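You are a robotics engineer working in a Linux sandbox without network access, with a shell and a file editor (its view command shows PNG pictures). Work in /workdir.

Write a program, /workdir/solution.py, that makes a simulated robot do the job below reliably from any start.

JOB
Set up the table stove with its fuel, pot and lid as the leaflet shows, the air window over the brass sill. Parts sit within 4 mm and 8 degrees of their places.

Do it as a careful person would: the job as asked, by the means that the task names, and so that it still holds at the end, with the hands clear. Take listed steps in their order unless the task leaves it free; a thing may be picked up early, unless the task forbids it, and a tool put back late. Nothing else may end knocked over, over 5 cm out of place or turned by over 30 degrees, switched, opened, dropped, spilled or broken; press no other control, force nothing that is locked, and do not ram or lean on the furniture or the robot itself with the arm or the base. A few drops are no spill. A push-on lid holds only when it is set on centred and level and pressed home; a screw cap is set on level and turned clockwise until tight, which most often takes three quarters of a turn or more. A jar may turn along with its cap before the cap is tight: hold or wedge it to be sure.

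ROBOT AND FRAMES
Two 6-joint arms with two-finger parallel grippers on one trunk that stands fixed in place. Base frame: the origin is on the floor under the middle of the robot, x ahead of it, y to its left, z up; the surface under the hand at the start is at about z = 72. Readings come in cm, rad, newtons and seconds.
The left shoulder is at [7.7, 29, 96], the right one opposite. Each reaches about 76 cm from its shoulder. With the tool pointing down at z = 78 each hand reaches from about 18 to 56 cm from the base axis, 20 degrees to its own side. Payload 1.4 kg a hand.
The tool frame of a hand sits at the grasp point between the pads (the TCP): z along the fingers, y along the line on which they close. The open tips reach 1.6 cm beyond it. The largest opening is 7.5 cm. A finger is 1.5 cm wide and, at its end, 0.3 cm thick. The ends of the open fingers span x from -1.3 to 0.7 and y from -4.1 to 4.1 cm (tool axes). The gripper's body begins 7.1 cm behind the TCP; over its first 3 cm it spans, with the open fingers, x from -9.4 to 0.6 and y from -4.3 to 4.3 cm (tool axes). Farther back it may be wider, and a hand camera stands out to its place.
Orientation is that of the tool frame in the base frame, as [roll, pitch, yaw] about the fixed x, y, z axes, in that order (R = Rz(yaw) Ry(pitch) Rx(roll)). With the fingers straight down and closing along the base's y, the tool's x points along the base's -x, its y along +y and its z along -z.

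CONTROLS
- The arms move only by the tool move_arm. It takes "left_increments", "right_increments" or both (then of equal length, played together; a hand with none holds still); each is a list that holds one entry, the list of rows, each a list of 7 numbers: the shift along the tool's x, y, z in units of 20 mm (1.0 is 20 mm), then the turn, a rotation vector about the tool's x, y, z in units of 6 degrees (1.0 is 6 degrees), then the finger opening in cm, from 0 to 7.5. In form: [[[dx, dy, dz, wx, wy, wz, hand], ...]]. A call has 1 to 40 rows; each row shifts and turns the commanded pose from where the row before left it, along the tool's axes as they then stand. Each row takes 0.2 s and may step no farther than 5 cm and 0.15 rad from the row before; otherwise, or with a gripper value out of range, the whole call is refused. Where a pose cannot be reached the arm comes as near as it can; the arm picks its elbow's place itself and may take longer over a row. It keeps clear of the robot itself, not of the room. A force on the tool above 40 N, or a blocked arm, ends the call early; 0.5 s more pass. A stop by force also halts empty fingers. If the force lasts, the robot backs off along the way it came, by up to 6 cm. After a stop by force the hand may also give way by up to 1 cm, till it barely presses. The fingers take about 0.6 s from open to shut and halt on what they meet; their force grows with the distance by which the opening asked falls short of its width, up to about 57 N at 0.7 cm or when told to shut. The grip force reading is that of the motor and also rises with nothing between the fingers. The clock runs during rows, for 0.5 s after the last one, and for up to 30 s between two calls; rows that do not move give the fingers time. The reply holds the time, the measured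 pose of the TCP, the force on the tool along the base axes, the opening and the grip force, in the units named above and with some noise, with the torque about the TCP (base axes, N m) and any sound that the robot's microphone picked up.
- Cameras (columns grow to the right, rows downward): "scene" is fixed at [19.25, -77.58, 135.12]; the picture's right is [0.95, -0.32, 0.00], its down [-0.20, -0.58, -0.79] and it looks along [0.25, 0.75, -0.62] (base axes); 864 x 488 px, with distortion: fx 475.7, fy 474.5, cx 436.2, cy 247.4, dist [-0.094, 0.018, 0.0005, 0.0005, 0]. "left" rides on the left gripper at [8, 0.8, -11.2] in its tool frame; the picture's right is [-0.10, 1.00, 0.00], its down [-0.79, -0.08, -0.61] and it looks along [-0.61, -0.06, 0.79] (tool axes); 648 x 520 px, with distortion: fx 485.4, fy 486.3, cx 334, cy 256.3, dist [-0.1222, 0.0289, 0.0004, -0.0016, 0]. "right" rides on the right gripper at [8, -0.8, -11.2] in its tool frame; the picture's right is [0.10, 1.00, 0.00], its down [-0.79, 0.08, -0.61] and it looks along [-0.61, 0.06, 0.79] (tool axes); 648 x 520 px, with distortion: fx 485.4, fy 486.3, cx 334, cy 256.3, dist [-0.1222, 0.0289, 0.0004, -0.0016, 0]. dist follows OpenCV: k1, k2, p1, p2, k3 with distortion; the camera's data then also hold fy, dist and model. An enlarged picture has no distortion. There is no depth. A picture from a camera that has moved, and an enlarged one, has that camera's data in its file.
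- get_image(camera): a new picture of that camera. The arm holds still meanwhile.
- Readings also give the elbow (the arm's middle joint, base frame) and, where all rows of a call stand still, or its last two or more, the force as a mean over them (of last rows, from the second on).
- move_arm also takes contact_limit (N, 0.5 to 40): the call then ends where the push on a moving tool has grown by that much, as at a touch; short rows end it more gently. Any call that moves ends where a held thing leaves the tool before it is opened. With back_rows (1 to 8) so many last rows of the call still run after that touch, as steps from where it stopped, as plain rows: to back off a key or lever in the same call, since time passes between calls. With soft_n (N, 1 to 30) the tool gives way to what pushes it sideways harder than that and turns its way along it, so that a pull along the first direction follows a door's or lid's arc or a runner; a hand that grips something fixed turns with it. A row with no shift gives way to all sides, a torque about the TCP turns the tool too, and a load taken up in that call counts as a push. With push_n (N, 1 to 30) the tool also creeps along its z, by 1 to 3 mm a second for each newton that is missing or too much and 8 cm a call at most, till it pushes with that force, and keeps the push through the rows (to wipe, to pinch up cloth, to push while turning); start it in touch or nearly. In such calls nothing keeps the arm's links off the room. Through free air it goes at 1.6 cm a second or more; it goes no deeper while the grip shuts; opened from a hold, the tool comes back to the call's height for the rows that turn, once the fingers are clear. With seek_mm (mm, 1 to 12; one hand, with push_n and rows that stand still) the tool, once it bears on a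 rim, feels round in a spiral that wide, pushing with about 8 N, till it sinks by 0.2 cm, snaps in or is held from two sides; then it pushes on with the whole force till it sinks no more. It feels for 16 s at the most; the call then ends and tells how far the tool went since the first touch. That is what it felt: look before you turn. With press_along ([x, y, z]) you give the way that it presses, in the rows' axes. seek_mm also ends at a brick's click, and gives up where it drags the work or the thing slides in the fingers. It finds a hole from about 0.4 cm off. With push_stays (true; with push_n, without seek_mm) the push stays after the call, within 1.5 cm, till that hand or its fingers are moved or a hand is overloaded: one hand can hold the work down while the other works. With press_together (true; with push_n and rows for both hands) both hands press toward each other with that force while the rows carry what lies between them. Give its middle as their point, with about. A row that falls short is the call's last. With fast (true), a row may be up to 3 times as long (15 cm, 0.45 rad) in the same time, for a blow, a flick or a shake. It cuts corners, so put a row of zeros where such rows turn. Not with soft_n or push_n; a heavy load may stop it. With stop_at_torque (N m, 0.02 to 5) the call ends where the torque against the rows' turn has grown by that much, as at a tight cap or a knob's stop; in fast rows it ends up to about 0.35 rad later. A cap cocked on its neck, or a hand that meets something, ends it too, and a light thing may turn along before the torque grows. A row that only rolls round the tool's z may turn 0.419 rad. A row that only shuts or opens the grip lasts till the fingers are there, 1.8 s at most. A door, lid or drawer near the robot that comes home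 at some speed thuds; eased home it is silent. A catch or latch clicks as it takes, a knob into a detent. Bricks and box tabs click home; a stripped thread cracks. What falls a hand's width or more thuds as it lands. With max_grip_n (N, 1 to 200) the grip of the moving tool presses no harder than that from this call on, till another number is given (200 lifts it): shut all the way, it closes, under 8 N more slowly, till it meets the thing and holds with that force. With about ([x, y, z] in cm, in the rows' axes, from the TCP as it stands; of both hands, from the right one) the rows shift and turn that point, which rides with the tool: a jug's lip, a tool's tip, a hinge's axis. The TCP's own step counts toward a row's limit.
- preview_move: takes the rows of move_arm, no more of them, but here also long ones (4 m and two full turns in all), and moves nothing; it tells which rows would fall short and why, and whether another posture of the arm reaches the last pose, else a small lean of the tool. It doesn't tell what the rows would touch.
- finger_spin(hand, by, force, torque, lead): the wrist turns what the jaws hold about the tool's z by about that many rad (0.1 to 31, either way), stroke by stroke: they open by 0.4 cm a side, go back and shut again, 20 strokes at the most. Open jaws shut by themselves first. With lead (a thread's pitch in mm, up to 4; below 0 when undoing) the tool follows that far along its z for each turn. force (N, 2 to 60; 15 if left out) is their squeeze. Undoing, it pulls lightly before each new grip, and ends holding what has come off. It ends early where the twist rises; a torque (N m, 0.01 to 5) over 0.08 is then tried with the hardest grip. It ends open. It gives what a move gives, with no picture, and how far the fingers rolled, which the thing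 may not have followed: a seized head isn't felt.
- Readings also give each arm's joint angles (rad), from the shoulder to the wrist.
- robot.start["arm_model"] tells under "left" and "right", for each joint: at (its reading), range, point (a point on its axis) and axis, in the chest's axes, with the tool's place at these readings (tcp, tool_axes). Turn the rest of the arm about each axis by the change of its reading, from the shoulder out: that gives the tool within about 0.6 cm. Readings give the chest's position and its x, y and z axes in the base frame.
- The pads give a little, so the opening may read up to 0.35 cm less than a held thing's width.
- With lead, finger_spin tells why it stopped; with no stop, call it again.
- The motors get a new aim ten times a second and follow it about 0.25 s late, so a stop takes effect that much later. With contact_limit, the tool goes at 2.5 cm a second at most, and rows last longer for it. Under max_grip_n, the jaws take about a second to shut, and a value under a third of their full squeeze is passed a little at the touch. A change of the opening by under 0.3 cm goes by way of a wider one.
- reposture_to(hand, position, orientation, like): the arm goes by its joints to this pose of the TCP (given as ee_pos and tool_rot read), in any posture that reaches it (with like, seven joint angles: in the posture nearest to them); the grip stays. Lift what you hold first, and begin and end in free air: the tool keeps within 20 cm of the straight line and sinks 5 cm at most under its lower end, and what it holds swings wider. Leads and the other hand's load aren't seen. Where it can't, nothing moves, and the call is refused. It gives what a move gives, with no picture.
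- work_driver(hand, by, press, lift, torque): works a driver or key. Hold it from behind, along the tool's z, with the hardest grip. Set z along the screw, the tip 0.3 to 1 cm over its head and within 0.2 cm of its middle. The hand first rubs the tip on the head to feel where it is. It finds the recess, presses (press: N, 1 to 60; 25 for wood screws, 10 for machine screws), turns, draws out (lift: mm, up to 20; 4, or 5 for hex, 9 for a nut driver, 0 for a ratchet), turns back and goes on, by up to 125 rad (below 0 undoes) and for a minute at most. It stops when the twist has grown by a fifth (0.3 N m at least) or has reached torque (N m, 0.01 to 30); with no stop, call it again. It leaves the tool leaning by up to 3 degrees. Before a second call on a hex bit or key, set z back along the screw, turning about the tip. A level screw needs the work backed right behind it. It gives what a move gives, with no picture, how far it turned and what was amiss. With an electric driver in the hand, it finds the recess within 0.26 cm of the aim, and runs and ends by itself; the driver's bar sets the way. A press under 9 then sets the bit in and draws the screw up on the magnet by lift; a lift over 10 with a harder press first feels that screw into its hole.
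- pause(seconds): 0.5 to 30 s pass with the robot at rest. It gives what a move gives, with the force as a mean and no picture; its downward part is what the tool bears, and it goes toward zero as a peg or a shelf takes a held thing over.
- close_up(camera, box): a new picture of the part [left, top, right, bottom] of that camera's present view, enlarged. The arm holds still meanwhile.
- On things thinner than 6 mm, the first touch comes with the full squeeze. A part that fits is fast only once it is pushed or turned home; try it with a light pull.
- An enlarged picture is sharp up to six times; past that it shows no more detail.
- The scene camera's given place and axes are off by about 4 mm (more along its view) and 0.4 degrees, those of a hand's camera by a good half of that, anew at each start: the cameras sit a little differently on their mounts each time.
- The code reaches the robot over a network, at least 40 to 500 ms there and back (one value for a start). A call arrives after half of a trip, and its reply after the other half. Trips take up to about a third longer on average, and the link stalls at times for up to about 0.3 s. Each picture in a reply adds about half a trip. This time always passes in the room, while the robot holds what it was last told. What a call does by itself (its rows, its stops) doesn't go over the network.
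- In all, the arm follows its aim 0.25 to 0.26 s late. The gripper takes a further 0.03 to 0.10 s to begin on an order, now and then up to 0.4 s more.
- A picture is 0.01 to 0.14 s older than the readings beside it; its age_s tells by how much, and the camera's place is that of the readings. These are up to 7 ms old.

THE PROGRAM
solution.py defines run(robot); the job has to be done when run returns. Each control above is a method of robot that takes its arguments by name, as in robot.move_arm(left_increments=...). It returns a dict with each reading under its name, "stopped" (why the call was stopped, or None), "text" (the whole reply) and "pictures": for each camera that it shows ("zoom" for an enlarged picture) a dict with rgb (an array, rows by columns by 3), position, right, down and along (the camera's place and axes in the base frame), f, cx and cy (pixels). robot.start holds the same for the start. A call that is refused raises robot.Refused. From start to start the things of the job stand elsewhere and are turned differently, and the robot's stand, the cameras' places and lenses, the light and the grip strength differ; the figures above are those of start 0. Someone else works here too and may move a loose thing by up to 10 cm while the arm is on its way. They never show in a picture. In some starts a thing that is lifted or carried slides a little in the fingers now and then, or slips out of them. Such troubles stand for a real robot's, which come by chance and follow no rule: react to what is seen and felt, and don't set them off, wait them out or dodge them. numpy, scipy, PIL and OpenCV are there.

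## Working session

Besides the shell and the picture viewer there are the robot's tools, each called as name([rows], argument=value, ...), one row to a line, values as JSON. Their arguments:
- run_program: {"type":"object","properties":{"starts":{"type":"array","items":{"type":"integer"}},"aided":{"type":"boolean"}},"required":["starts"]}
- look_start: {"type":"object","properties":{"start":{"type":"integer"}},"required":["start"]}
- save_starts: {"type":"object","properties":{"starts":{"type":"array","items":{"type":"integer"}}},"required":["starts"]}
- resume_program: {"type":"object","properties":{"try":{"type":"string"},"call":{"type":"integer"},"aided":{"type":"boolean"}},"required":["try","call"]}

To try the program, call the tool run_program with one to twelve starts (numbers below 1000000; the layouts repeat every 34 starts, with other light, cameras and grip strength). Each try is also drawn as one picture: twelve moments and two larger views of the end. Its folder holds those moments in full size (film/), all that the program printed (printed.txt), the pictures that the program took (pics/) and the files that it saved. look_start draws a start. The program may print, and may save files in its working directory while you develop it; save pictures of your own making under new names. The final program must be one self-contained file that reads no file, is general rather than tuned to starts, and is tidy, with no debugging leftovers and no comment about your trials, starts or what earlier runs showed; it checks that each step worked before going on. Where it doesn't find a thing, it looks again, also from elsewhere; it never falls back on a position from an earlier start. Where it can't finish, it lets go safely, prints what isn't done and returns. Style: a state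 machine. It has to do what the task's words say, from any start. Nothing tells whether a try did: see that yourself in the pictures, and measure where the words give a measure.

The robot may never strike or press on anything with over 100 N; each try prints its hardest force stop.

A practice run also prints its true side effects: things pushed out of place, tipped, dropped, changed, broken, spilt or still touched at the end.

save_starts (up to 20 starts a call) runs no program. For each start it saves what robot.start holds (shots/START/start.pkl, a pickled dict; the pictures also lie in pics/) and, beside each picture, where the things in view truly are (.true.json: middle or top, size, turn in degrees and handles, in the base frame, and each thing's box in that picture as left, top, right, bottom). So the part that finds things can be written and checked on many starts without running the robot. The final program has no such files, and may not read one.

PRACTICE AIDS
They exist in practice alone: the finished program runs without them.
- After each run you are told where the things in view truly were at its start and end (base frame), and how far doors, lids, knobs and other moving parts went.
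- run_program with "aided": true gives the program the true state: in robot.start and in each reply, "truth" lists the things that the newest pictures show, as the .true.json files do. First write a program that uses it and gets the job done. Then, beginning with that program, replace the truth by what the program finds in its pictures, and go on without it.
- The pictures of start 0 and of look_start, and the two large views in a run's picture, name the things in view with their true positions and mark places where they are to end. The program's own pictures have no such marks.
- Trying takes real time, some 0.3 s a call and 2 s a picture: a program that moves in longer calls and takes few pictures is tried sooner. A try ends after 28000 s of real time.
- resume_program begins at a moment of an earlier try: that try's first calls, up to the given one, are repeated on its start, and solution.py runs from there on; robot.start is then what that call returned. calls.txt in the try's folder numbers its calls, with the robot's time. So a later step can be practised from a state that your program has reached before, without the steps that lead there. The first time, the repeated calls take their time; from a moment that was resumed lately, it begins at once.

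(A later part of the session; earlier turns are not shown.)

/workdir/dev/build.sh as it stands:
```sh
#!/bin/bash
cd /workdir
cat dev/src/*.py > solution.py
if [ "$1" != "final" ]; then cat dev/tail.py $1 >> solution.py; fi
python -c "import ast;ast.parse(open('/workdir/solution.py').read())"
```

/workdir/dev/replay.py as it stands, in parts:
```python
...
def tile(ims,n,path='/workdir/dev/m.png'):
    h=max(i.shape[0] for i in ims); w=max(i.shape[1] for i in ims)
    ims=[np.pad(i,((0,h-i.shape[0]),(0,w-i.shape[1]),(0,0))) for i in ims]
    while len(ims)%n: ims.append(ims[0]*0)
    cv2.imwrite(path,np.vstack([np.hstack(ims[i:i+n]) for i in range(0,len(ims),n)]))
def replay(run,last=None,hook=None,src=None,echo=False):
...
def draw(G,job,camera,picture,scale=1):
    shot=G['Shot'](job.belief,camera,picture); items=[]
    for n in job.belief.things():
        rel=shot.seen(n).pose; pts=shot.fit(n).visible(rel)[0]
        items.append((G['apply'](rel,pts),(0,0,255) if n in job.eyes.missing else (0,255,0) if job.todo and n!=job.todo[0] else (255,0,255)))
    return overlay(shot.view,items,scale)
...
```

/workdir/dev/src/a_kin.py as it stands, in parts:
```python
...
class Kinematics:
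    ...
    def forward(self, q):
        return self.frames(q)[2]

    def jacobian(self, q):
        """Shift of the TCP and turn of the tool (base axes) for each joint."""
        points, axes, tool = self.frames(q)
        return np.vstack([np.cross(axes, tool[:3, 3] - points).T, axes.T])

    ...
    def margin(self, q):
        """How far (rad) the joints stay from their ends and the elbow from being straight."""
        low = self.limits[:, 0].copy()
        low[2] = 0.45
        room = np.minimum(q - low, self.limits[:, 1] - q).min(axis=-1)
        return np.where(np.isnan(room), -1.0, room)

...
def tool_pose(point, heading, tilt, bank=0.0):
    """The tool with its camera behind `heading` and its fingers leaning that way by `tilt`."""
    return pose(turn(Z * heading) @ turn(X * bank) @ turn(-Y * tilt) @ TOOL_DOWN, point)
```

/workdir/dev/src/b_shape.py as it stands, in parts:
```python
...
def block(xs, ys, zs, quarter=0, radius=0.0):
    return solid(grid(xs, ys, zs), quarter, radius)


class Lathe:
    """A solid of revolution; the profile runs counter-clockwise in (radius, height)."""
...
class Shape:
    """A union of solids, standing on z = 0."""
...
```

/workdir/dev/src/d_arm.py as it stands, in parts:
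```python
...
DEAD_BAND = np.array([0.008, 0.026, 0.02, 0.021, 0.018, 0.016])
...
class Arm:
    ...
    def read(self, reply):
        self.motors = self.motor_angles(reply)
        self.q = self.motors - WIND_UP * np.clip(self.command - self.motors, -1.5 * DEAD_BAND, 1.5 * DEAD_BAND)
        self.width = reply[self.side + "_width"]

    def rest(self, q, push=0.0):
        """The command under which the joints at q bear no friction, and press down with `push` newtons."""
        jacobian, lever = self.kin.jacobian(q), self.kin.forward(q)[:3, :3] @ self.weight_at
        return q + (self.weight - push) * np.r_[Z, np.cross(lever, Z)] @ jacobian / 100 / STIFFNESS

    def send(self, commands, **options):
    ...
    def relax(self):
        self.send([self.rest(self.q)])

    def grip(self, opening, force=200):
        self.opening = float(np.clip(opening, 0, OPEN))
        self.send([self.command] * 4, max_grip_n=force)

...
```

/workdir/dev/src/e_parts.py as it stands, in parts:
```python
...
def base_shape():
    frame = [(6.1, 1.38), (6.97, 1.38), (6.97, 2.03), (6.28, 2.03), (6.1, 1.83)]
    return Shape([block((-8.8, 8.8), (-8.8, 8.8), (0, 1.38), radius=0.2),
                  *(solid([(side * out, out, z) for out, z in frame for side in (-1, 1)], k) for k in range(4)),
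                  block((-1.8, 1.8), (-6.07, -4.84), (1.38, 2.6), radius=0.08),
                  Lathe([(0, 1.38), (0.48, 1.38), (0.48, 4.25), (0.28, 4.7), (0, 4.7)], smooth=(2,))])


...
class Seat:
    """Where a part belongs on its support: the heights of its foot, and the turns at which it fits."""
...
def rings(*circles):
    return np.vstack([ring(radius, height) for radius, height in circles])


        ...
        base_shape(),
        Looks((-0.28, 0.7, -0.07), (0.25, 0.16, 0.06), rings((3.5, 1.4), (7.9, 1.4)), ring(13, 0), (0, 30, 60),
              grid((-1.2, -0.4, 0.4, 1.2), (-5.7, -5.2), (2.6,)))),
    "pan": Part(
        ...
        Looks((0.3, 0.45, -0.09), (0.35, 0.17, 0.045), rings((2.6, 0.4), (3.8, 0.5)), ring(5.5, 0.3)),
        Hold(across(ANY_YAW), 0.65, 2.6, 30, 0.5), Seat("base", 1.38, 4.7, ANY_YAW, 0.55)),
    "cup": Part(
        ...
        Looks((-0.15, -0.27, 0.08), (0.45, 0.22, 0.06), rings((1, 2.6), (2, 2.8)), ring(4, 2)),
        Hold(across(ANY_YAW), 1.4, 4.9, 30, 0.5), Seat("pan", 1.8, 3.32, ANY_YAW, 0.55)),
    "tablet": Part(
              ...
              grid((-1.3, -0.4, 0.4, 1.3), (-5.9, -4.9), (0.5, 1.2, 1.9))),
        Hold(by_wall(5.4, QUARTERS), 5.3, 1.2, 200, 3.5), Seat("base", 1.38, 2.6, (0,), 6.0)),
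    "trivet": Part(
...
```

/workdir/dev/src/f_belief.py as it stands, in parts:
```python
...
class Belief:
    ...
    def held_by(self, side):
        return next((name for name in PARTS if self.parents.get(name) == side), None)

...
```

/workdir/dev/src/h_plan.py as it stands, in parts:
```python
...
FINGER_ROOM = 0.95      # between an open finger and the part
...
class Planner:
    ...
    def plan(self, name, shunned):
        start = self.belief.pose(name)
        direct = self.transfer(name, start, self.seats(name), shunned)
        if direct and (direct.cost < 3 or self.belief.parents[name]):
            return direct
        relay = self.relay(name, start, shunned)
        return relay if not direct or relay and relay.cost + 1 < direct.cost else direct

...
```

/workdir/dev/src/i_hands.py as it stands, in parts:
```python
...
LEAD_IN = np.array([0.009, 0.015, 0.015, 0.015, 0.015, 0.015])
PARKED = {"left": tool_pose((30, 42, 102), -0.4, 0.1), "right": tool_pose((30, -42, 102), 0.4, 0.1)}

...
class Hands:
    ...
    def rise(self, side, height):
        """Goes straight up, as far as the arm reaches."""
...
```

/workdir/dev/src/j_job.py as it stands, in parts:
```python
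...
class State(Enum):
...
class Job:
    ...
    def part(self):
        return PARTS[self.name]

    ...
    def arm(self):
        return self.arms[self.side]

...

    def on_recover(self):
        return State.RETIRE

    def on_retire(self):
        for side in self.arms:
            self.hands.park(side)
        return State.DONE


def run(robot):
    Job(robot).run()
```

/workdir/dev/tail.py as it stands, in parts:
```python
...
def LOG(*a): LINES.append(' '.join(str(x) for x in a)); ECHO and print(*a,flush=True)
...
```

```bash
cd /workdir; export OMP_NUM_THREADS=1 OPENBLAS_NUM_THREADS=1
python - <<'EOF'
p='/workdir/dev/src/e_parts.py'; s=open(p).read()
s=s.replace('''    frame = [(6.1, 1.38), (6.97, 1.38), (6.97, 2.03), (6.28, 2.03), (6.1, 1.83)]
    return Shape([block((-8.8, 8.8), (-8.8, 8.8), (0, 1.38), radius=0.2),''','''    frame = [(6.1, 1.6), (6.97, 1.6), (6.97, 2.25), (6.28, 2.25), (6.1, 2.05)]
    return Shape([block((-8.8, 8.8), (-8.8, 8.8), (0.1, 1.6), radius=0.2),''')
s=s.replace('''(1.38, 2.6), radius=0.08),
                  Lathe([(0, 1.38), (0.48, 1.38), (0.48, 4.25)''','''(1.6, 2.8), radius=0.08),
                  Lathe([(0, 1.6), (0.48, 1.6), (0.48, 4.25)''')
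s=s.replace("rings((3.5, 1.4), (7.9, 1.4))","rings((3.5, 1.6), (7.9, 1.6))").replace("(-5.7, -5.2), (2.6,)","(-5.7, -5.2), (2.8,)")
s=s.replace('Seat("base", 1.38, 4.7','Seat("base", 1.6, 4.7').replace('Seat("pan", 1.8, 3.32','Seat("pan", 1.8, 3.1').replace('Seat("base", 1.38, 2.6','Seat("base", 1.6, 2.8')
open(p,'w').write(s)
p='/workdir/dev/src/i_hands.py'; s=open(p).read()
s=s.replace('tool_pose((30, 42, 102), -0.4, 0.1), "right": tool_pose((30, -42, 102), 0.4, 0.1)','tool_pose((22, 42, 101), -0.35, 0.2), "right": tool_pose((22, -42, 101), 0.35, 0.2)')
open(p,'w').write(s)
p='/workdir/dev/src/j_job.py'; s=open(p).read()
s=s.replace('''    def on_recover(self):
        return State.RETIRE
''','''    def on_recover(self):
        if self.plan is None:
            return State.FIND
        self.shunned.append((self.side, self.plan.grip))
        if self.belief.held_by(self.side):
            return State.RETIRE
        self.arm.grip(self.part.hold.width + 2 * FINGER_ROOM)
        self.hands.rise(self.side, 8)
        return State.FIND
''')
open(p,'w').write(s)
EOF
cat > dev/tail_weigh.py <<'EOF'
_lift=Job.on_lift
def _weigh(job,tag):
    a=job.arm; centre,swing=a.rest(a.q),2.0*DEAD_BAND; F=[];Tq=[]
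    a.send([centre+swing*s for s in (-0.5,-1,-1,0,0.4,0.6,0.8,1,1,1)]); high=a.motors; F.append(job.robot.last[a.side+'_ft_force'])
    a.send([centre-swing*s for s in (0,0.4,0.6,0.8,1,1,1)]); low=a.motors; F.append(job.robot.last[a.side+'_ft_force'])
    mid=(high+low)/2; lever=a.kin.forward(mid)[:3,:3]@a.weight_at; tq=np.r_[Z,np.cross(lever,Z)]@a.kin.jacobian(mid)/100
    LOG('  WEIGH',tag,a.side,'sag mrad',((centre-mid)*1e3).round(1).tolist(),'torque/N',tq.round(3).tolist(),'band',((swing-(high-low)/2)*1e3).round(0),'F',np.mean(F,0)); a.relax()
def on_lift(job):
    r=_lift(job); job.hands.rise(job.side,4); _weigh(job,job.name); return r
Job.on_lift=on_lift
_check=Job.on_check
def on_check(job):
    side=job.side; n=job.name; r=_check(job); job.hands.rise(side,4); _weigh(job,'none'); return r
Job.on_check=on_check
EOF
dev/build.sh dev/tail_weigh.py
```

```text
(no output)
```

run_program(starts=[1,4], aided=true)

```text
start 1: the program ran to its end; ended at 572 s after 210 calls; force stops 0; side effects: none; picture: runs/011_start1/film.png
truly, at the start (base frame, cm): slate stove base middle [54.3, -4.7, 74.3], turned -90.0 degrees; round ash pan middle [37.2, 17.3, 72.9], turned -59.0 degrees; brass fire cup middle [35.7, 27.4, 73.5], turned 92.0 degrees; blue fuel tablet middle [53.0, 33.8, 73.2], turned 114.0 degrees; clay stove middle [53.3, 15.9, 76.1], turned -108.0 degrees; iron cross trivet middle [34.3, -4.4, 72.8], turned -45.0 degrees; black stew pot middle [55.5, -24.6, 74.9], turned -89.0 degrees; wooden pot lid middle [37.4, -31.3, 73.9], turned -103.0 degrees
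truly, at the end (base frame, cm): slate stove base middle [54.3, -4.7, 74.3], turned -90.0 degrees; round ash pan middle [54.3, -4.7, 74.5], turned -59.0 degrees; brass fire cup middle [54.4, -4.7, 76.9], turned 108.0 degrees; blue fuel tablet middle [54.8, 25.9, 73.2], turned 132.0 degrees; clay stove middle [52.8, 14.8, 76.1], turned -100.0 degrees; iron cross trivet middle [34.3, -4.4, 72.8], turned -45.0 degrees; black stew pot middle [55.5, -24.6, 74.9], turned -89.0 degrees; wooden pot lid middle [37.4, -31.3, 73.9], turned -103.0 degrees
grasp: the tablet has moved
grasp: the tablet is not seen under the hand
grasp: the fingers do not get round the tablet
grasp: the tablet is not seen under the hand
grasp: the fingers do not get round the tablet
grasp: the fingers do not get round the tablet
grasp: the tablet is not seen under the hand
Not done: tablet, stove, trivet, pot, lid

start 4: the program ran to its end; ended at 260 s after 92 calls; force stops 0; side effects: none; picture: runs/011_start4/film.png
truly, at the start (base frame, cm): slate stove base middle [52.0, -6.0, 74.3], turned -90.0 degrees; round ash pan middle [32.3, 12.4, 72.9], turned -73.0 degrees; brass fire cup middle [32.8, 23.7, 73.5], turned -170.0 degrees; blue fuel tablet middle [61.3, 29.2, 73.2], turned -1.0 degrees; clay stove middle [49.6, 14.6, 76.1], turned -19.0 degrees; iron cross trivet middle [34.8, -11.3, 72.8], turned -45.0 degrees; black stew pot middle [58.6, -31.3, 74.9], turned -93.0 degrees; wooden pot lid middle [40.3, -33.1, 73.9], turned -5.0 degrees
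truly, at the end (base frame, cm): slate stove base middle [52.0, -6.0, 74.3], turned -90.0 degrees; round ash pan middle [52.0, -6.0, 74.5], turned -74.0 degrees; brass fire cup middle [52.0, -6.0, 76.9], turned 174.0 degrees; blue fuel tablet middle [61.3, 29.2, 73.2], turned -1.0 degrees; clay stove middle [49.6, 14.6, 76.1], turned -19.0 degrees; iron cross trivet middle [34.8, -11.3, 72.8], turned -45.0 degrees; black stew pot middle [58.6, -31.3, 74.9], turned -93.0 degrees; wooden pot lid middle [40.3, -33.1, 73.9], turned -5.0 degrees
plan: no grip takes the tablet to its place
plan: no grip takes the tablet to its place
plan: no grip takes the tablet to its place
plan: no grip takes the tablet to its place
plan: no grip takes the tablet to its place
plan: no grip takes the tablet to its place
plan: no grip takes the tablet to its place
Not done: tablet, stove, trivet, pot, lid
```

```bash
cd /workdir; grep -n "" runs/011_start1/log.txt | sed -n '/tablet/,$p' | awk '/FIND \[.tablet/{f=1} f' | cut -c1-200 | head -120; grep WEIGH runs/011_*/log.txt | cut -c1-250
```

```text
81:FIND ['tablet'] call 86 t=191 real=290
82:PLAN ['tablet'] call 86 t=191 real=290
83:  plan left cost 0.80 final True tilt 35 goal [54.63 -4.52 77.35]
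84:REACH ['tablet'] call 86 t=191 real=290
85:   look 91 left f485 st0.66/0.7 cu0.50/0.4 ta0.68/0.9 le0.48/0.2  
86:   look 92 right f2782 ta0.70/1.0  
87:GRASP ['tablet'] call 92 t=210 real=313
88:   look 94 left f485 st0.60/0.2 ta0.60/0.9  
89:   look 95 right f2344   
90:  !! Setback the tablet has moved
91:RECOVER ['tablet'] call 95 t=214 real=319
92:FIND ['tablet'] call 97 t=220 real=323
93:PLAN ['tablet'] call 97 t=220 real=323
94:  plan left cost 1.21 final True tilt 40 goal [54.65 -4.48 77.35]
95:REACH ['tablet'] call 97 t=220 real=323
96:   look 102 left f485 st0.66/0.9 po0.63/0.5 li0.63/0.6 tr0.59/0.9 cu0.55/0.5 ta0.62/0.9 le0.55/0.3  
97:   look 103 right f2782 ta0.66/0.5  
98:GRASP ['tablet'] call 103 t=241 real=343
99:   look 105 left f485 st0.55/0.6 tr0.56/0.7 ta0.64/1.0  
100:   look 106 right f2757 ta0.64/0.5  
101:   down miss [ 0.07 -0.21  3.39]
102:   look 108 left f485 st0.56/0.6 tr0.56/0.7 ta0.65/1.0  
103:   look 109 right f2787 ta0.64/0.5  
104:   down miss [-1.08  0.41  1.15]
105:   look 111 left f485 st0.58/0.6 tr0.52/0.8 missing ['tablet'] 
106:   look 112 right f2757  missing ['tablet'] 
107:  !! Setback the tablet is not seen under the hand
108:RECOVER ['tablet'] call 112 t=250 real=361
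109:FIND ['tablet'] call 114 t=257 real=367
110:   look 117 left f485 ba0.62/0.3 st0.66/0.9 ta0.58/1.0  
111:PLAN ['tablet'] call 117 t=269 real=381
112:  plan left cost 2.71 final True tilt 40 goal [54.55 -4.4  77.36]
113:REACH ['tablet'] call 117 t=269 real=381
114:   look 121 left f485 st0.64/0.9 po0.64/0.6 li0.67/0.4 tr0.58/1.0 cu0.50/0.8 ta0.56/1.0 le0.56/0.3  
115:   look 122 right f2768 ta0.66/0.6  
116:GRASP ['tablet'] call 122 t=285 real=400
117:   look 124 left f485 st0.58/0.6 li0.60/0.2 tr0.56/0.9 ta0.68/1.0  
118:   look 125 right f2810 ta0.64/0.4  
119:   down miss [-1.44  0.68  0.87]
120:   look 127 left f485 st0.59/0.4 tr0.54/0.9 ta0.70/0.9  
121:   look 128 right f2810   
122:   down miss [-0.83  0.42  0.38]
123:   look 130 left f485 st0.55/0.4 tr0.52/0.8 ta0.72/1.0  
124:   look 131 right f2810   
125:   down miss [-0.41  0.04  0.65]
126:   look 133 left f485 st0.56/0.5 li0.55/0.2 tr0.50/0.8 ta0.70/1.0  
127:   look 134 right f2779   
128:   down miss [ 0.16 -0.05  0.7 ]
129:   look 136 left f485 st0.56/0.5 tr0.53/0.7 ta0.66/1.0  
130:   look 137 right f2779   
131:   down miss [-0.28  0.02  0.57]
132:  !! Setback the fingers do not get round the tablet
133:RECOVER ['tablet'] call 138 t=313 real=442
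134:FIND ['tablet'] call 140 t=318 real=447
135:PLAN ['tablet'] call 140 t=318 real=447
136:  plan left cost 1.40 final False tilt 10 goal [34.   7.5 72. ]
137:REACH ['tablet'] call 140 t=318 real=450
138:   look 144 left f485 st0.64/0.3 ta0.62/0.6  
139:GRASP ['tablet'] call 144 t=338 real=471
140:   look 146 left f485 st0.60/0.3 ta0.70/0.4  
141:   down miss [-1.33  0.31  2.38]
142:   look 148 left f485 st0.64/0.3 ta0.78/0.2  
143:   down miss [-1.    0.2   1.75]
144:   look 150 left f485 st0.63/0.3  
145:  !! Setback the tablet is not seen under the hand
146:RECOVER ['tablet'] call 150 t=351 real=486
147:FIND ['tablet'] call 152 t=357 real=490
148:PLAN ['tablet'] call 152 t=357 real=490
149:  plan left cost 1.60 final False tilt 0 goal [34.   7.5 72. ]
150:REACH ['tablet'] call 152 t=357 real=493
151:   look 155 left f485 ta0.63/1.0  
152:GRASP ['tablet'] call 155 t=364 real=500
153:   look 157 left f485 st0.64/0.2 ta0.63/0.7  
154:   down miss [-1.38  0.3   2.44]
155:   look 159 left f485 st0.62/0.2 ta0.63/0.4  
156:   down miss [-0.99  0.05  1.85]
157:   look 161 left f485 st0.60/0.3 ta0.59/0.5  
158:   down miss [-0.74  0.25  1.01]
159:   look 163 left f485 st0.60/0.2 ta0.67/0.5  
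160:   down miss [-0.69  0.23  0.06]
161:   look 165 left f485 st0.59/0.2 ta0.65/0.4  
162:   down miss [-0.28  0.08 -0.24]
163:  !! Setback the fingers do not get round the tablet
164:RECOVER ['tablet'] call 166 t=391 real=532
165:FIND ['tablet'] call 168 t=396 real=537
166:PLAN ['tablet'] call 168 t=396 real=537
167:  plan left cost 2.52 final False tilt 20 goal [34.   7.5 72. ]
168:REACH ['tablet'] call 168 t=396 real=541
169:   look 172 left f485 st0.67/0.4 ta0.56/1.0  
170:GRASP ['tablet'] call 172 t=407 real=553
171:   look 175 left f485 ta0.68/0.6  
172:   down miss [-7.15  3.5  -0.03]
173:   look 179 left f485 ta0.72/0.5  
174:   down miss [-5.92  3.48 -0.43]
175:   look 183 left f485 ta0.68/0.5  
176:   down miss [-4.06  3.44 -0.01]
177:   look 187 left f485 ta0.69/0.6  
178:   down miss [-2.67  3.2  -0.35]
179:   look 191 left f485 ta0.68/0.6  
180:   down miss [-2.    3.02 -0.42]
181:  !! Setback the fingers do not get round the tablet
182:RECOVER ['tablet'] call 194 t=535 real=677
183:FIND ['tablet'] call 196 t=543 real=685
184:PLAN ['tablet'] call 196 t=543 real=685
185:  plan left cost 2.96 final False tilt 5 goal [34.   7.5 72. ]
186:REACH ['tablet'] call 196 t=543 real=689
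187:   look 199 left f485 ta0.62/0.8  
188:GRASP ['tablet'] call 199 t=550 real=697
189:   look 201 left f485 ta0.60/0.8  
190:   down miss [-7.63  2.03  7.38]
191:   look 204 left f485 ta0.66/0.5  
192:   down miss [-9.56  1.71  6.6 ]
193:   look 207 left f485   
194:  !! Setback the tablet is not seen under the hand
195:RECOVER ['tablet'] call 207 t=561 real=712
196:FIND ['tablet'] call 209 t=563 real=715
197:RETIRE ['tablet'] call 209 t=563 real=715
runs/011_start1/log.txt:  WEIGH pan right sag mrad [2.9, -11.0, 2.1, -10.0, 3.0, 0.0] torque/N [0.0, -0.537, -0.311, -0.074, 0.006, 0.0] band [ 6. 35. 17. 23. 15. 16.] F [-0.2  -0.05 -1.3 ]
runs/011_start1/log.txt:  WEIGH none right sag mrad [4.6, 2.3, -9.6, 4.6, 8.3, -0.6] torque/N [0.0, -0.517, -0.315, -0.075, -0.022, 0.002] band [ 6. 35. 14. 24. 16. 17.] F [-0.3   0.   -0.15]
runs/011_start1/log.txt:  WEIGH cup left sag mrad [-1.9, -3.5, -2.7, -1.2, -2.5, -4.1] torque/N [0.0, -0.278, -0.228, -0.053, -0.057, -0.002] band [ 6. 17. 19. 15. 22. 14.] F [-0.35 -0.35 -0.5 ]
runs/011_start1/log.txt:  WEIGH none left sag mrad [2.1, -3.5, 2.6, -1.8, 4.7, 1.1] torque/N [0.0, -0.581, -0.359, -0.109, -0.009, -0.001] band [ 6. 32. 23. 14. 22. 12.] F [ 0.1  -0.15 -0.05]
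runs/011_start4/log.txt:  WEIGH pan right sag mrad [3.0, -1.2, 0.8, -7.2, 2.2, 5.5] torque/N [0.0, -0.477, -0.294, -0.07, 0.0, 0.002] band [ 7. 34. 16. 24. 19. 16.] F [ 0.15 -0.15 -1.35]
runs/011_start4/log.txt:  WEIGH none right sag mrad [-3.3, -0.0, 7.0, -1.0, -0.6, -3.7] torque/N [0.0, -0.499, -0.314, -0.073, -0.02, 0.002] band [ 5. 33. 14. 25. 20. 15.] F [ 0.65  0.2  -0.1 ]
runs/011_start4/log.txt:  WEIGH cup right sag mrad [0.3, -10.6, 10.0, -15.7, -4.9, -1.6] torque/N [0.0, -0.578, -0.349, -0.109, -0.002, 0.002] band [ 6. 35. 21. 22. 21. 16.] F [-0.25  0.1  -1.75]
runs/011_start4/log.txt:  WEIGH none right sag mrad [-3.1, -2.5, 6.2, -3.4, -0.5, -1.0] torque/N [0.0, -0.499, -0.345, -0.109, -0.025, 0.001] band [ 6. 25. 20. 20. 18. 17.] F [ 0.05  0.25 -0.55]
```

View /workdir/runs/011_start1/film.png

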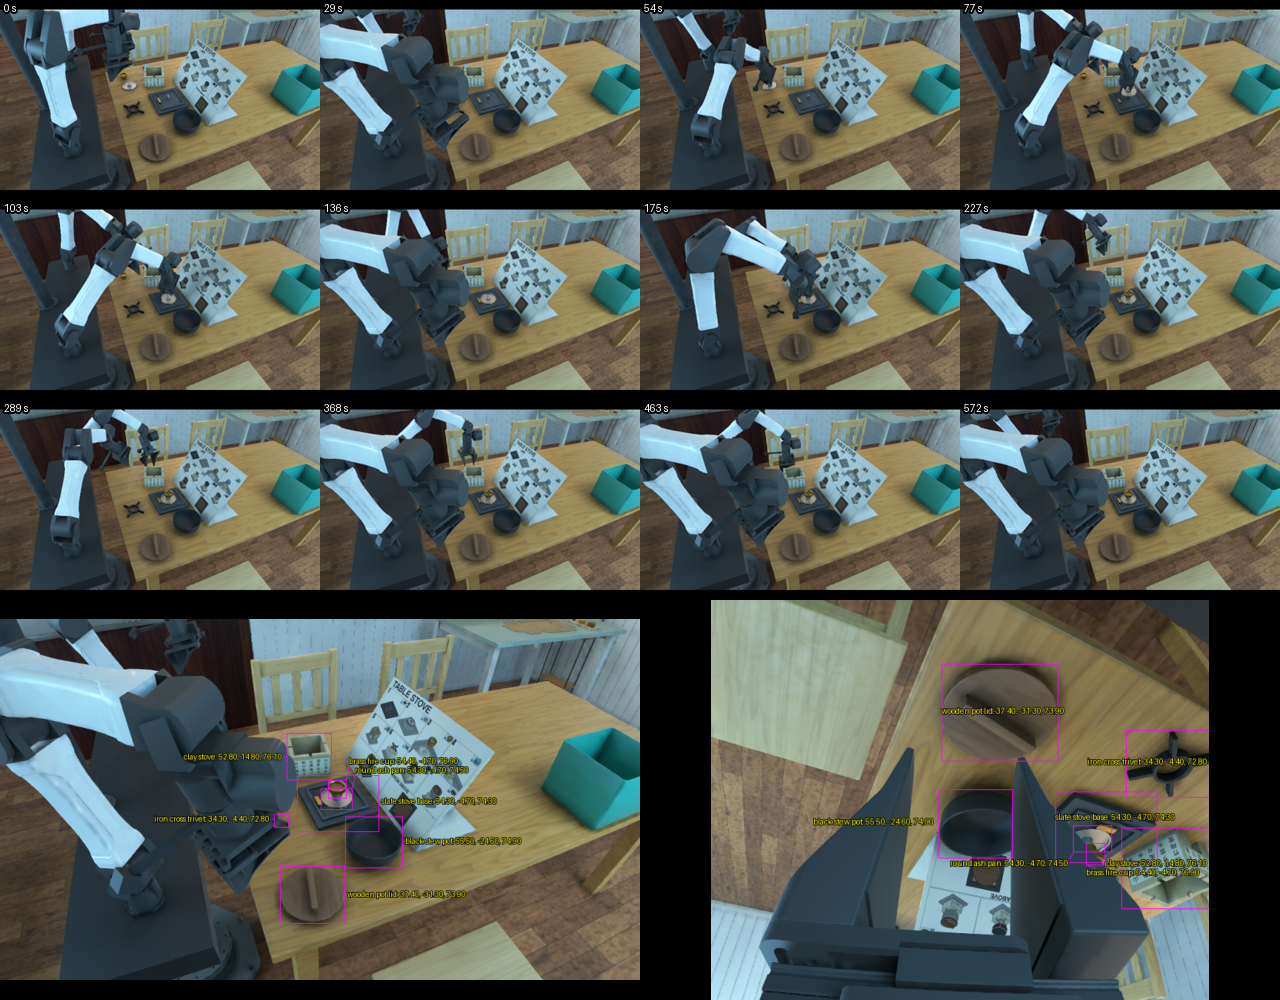

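```bash
cd /workdir; export OMP_NUM_THREADS=1 OPENBLAS_NUM_THREADS=1
cat > /tmp/t.py <<'EOF'
import sys; sys.path.insert(0,'/workdir/dev')
from replay import *
ims=[]; first=[1]
def hook(G,job,rec,camera,picture):
    if first:
        first.pop(); A=G['Arm']; send=A.send
        def s2(a,commands,**o):
            send(a,commands,**o); i=len(rec.log)-1
            if 88<=i<=135: print(i,a.side,'cmd-mot',((a.command-a.motors)*1e3).round(0),'q',a.motors.round(2),'F',rec.last[a.side+'_ft_force'],'margin %.2f'%a.kin.margin(np.array(commands)).min(),[ (n,x['centre']) for n,x in rec.truth.items() if n in('tablet','stove')])
        A.send=s2
    if len(rec.log)-1 in (94,105,106,108,109,111):
        im=draw(G,job,camera,picture,.9); cv2.putText(im,'%d %s'%(len(rec.log)-1,camera),(8,22),0,.7,(255,255,0),2); ims.append(im)
G,job,rec=replay('011_start1',135,hook); tile(ims,3)
print(rec.robot.log[107][2].keys())
EOF
timeout 400 python /tmp/t.py | cut -c1-230
```

```text
88 left cmd-mot [ 0.  1. -1.  0.  1. -0.] q [ 0.6   0.98  0.92  0.58  1.45 -0.18] F [1.5, -1.3, -0.4] margin 0.47 [('tablet', [53.0, 33.8, 73.2]), ('stove', [53.3, 15.9, 76.1])]
89 left cmd-mot [-1. -2.  1. 10.  2. -1.] q [-0.26  0.41  1.93  0.31  1.15 -0.72] F [0.0, -0.1, 0.9] margin 0.51 [('tablet', [53.0, 33.8, 73.2]), ('stove', [53.3, 15.9, 76.1])]
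90 right cmd-mot [  4.  19. -15.   8.  -1.   2.] q [0.94 0.8  1.25 0.31 1.57 0.  ] F [-0.9, -2.0, -0.6] margin 0.19 [('tablet', [53.0, 33.8, 73.2]), ('stove', [53.3, 15.9, 76.1])]
93 left cmd-mot [-1.  5.  3. -4.  8. -7.] q [-0.17  0.69  1.81  0.13  1.19 -0.63] F [-2.7, 0.5, -0.4] margin 1.14 [('tablet', [56.3, 26.0, 73.2]), ('stove', [53.3, 15.9, 76.1])]
grasp: the tablet has moved
96 left cmd-mot [-1.  5.  3. -4.  8. -6.] q [-0.17  0.69  1.81  0.13  1.19 -0.63] F [-2.1, -1.0, 0.5] margin 1.16 [('tablet', [56.3, 26.0, 73.2]), ('stove', [53.3, 15.9, 76.1])]
97 left cmd-mot [  1. -21.   5.   7.   1.   1.] q [-0.17  0.55  1.71  0.38  1.19 -0.63] F [2.8, 0.3, 0.4] margin 1.13 [('tablet', [56.3, 26.0, 73.2]), ('stove', [53.3, 15.9, 76.1])]
98 right cmd-mot [ 12. -17.  -4.   2.   6.  10.] q [-0.62 -0.26  1.93  1.37  1.39 -0.96] F [1.2, 0.3, -0.3] margin 0.14 [('tablet', [56.3, 26.0, 73.2]), ('stove', [53.3, 15.9, 76.1])]
99 left cmd-mot [  1. -19.   5.   7.   1.   1.] q [-0.17  0.55  1.71  0.38  1.19 -0.63] F [1.2, 0.7, -0.9] margin 1.15 [('tablet', [56.3, 26.0, 73.2]), ('stove', [53.3, 15.9, 76.1])]
100 left cmd-mot [-2.  5. 13.  2.  2. -1.] q [-0.2   0.89  1.1   1.08  0.88 -1.55] F [-1.1, -0.7, -0.3] margin 0.44 [('tablet', [56.3, 26.0, 73.2]), ('stove', [53.3, 15.9, 76.1])]
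101 right cmd-mot [  3.  21. -28.  21.  -1.   5.] q [1.12 0.96 0.92 0.64 2.08 0.63] F [-2.6, -5.0, -1.9] margin 0.19 [('tablet', [56.3, 26.0, 73.2]), ('stove', [53.3, 15.9, 76.1])]
104 left cmd-mot [ -6.   7.  13. -26.   5.   1.] q [-0.07  0.98  1.23  0.78  0.88 -1.38] F [0.6, -0.2, 1.6] margin 0.48 [('tablet', [56.3, 26.0, 73.2]), ('stove', [53.3, 15.9, 76.1])]
107 left cmd-mot [ -2.  58.  26. -88.   6.   0.] q [-0.07  0.98  1.23  0.78  0.88 -1.38] F [1.0, 0.6, 1.0] margin 0.68 [('tablet', [56.3, 26.0, 73.2]), ('stove', [53.3, 15.9, 76.1])]
110 left cmd-mot [  1.  62.  -6. -65. -15.   0.] q [-0.08  1.    1.28  0.74  0.91 -1.38] F [-0.1, 0.5, 3.2] margin 0.68 [('tablet', [56.5, 26.1, 73.4]), ('stove', [53.3, 15.9, 76.1])]
grasp: the tablet is not seen under the hand
113 left cmd-mot [  0.  61.  -7. -58. -16.   0.] q [-0.07  1.    1.28  0.73  0.91 -1.38] F [0.5, -0.2, 4.0] margin 0.68 [('tablet', [56.6, 26.1, 73.5]), ('stove', [53.3, 15.9, 76.1])]
114 left cmd-mot [ -2. -24.  28. -61. -19.  -8.] q [-0.07  0.9   1.15  1.02  0.93 -1.37] F [0.1, -0.4, -0.5] margin 0.56 [('tablet', [55.9, 26.3, 73.2]), ('stove', [53.3, 15.9, 76.1])]
115 right cmd-mot [  6. -12. -11.   5.   4.   6.] q [-0.61 -0.27  1.94  1.37  1.39 -0.95] F [0.3, 0.2, -1.6] margin 0.14 [('tablet', [55.9, 26.3, 73.2]), ('stove', [53.3, 15.9, 76.1])]
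116 left cmd-mot [ -11.  -67.  107. -122.  -27.  -22.] q [0.12 0.48 1.34 1.09 1.61 0.02] F [2.8, -0.1, 0.1] margin 0.46 [('tablet', [55.9, 26.3, 73.2]), ('stove', [53.3, 15.9, 76.1])]
118 left cmd-mot [ -10.  -67.  106. -122.  -25.  -22.] q [0.12 0.47 1.34 1.09 1.61 0.02] F [3.3, 0.1, 0.4] margin 0.56 [('tablet', [55.9, 26.3, 73.2]), ('stove', [53.3, 15.9, 76.1])]
119 left cmd-mot [ -3.  19.   9. -65. -45. -23.] q [-0.2   0.87  1.11  1.14  0.92 -1.53] F [-6.4, -2.3, -0.9] margin 0.39 [('tablet', [55.9, 26.3, 73.2]), ('stove', [53.3, 15.9, 76.1])]
120 right cmd-mot [  5.  22. -38.  10.   3.   5.] q [1.12 0.96 0.94 0.65 2.08 0.63] F [-0.2, -1.1, -0.7] margin 0.20 [('tablet', [55.9, 26.3, 73.2]), ('stove', [53.3, 15.9, 76.1])]
123 left cmd-mot [ -2.  32. -21. -54. -35. -18.] q [-0.08  0.94  1.3   0.8   0.92 -1.37] F [-5.3, -1.1, 1.1] margin 0.42 [('tablet', [55.9, 26.3, 73.2]), ('stove', [53.3, 15.9, 76.1])]
126 left cmd-mot [  3.  40. -29. -51. -35.  -7.] q [-0.09  0.98  1.32  0.73  0.92 -1.38] F [-4.1, -1.0, 0.3] margin 0.66 [('tablet', [55.8, 26.3, 73.2]), ('stove', [53.3, 15.9, 76.1])]
129 left cmd-mot [  5.  35. -27. -57. -37.  -7.] q [-0.08  1.01  1.3   0.72  0.9  -1.39] F [-3.6, 0.0, 0.7] margin 0.65 [('tablet', [55.8, 26.3, 73.2]), ('stove', [53.3, 15.9, 76.1])]
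132 left cmd-mot [  5.  50. -29. -67. -38.  -6.] q [-0.08  1.01  1.29  0.71  0.89 -1.39] F [-3.7, 0.3, 1.2] margin 0.65 [('tablet', [55.8, 26.3, 73.2]), ('stove', [53.3, 15.9, 76.1])]
135 left cmd-mot [  4.  61. -28. -66. -34.  -5.] q [-0.08  1.01  1.29  0.68  0.88 -1.39] F [-5.7, -0.4, 0.4] margin 0.65 [('tablet', [55.8, 26.3, 73.2]), ('stove', [53.3, 15.9, 76.1])]
stop: end
dict_keys(['stopped', 't', 'left_ee_pos', 'left_tool_rot', 'left_ft_force', 'left_torque', 'left_width', 'left_grasp_force', 'left_joint angles', 'left_elbow', 'left hand out of reach, approached as far as the arm can', 'right_ee_
```

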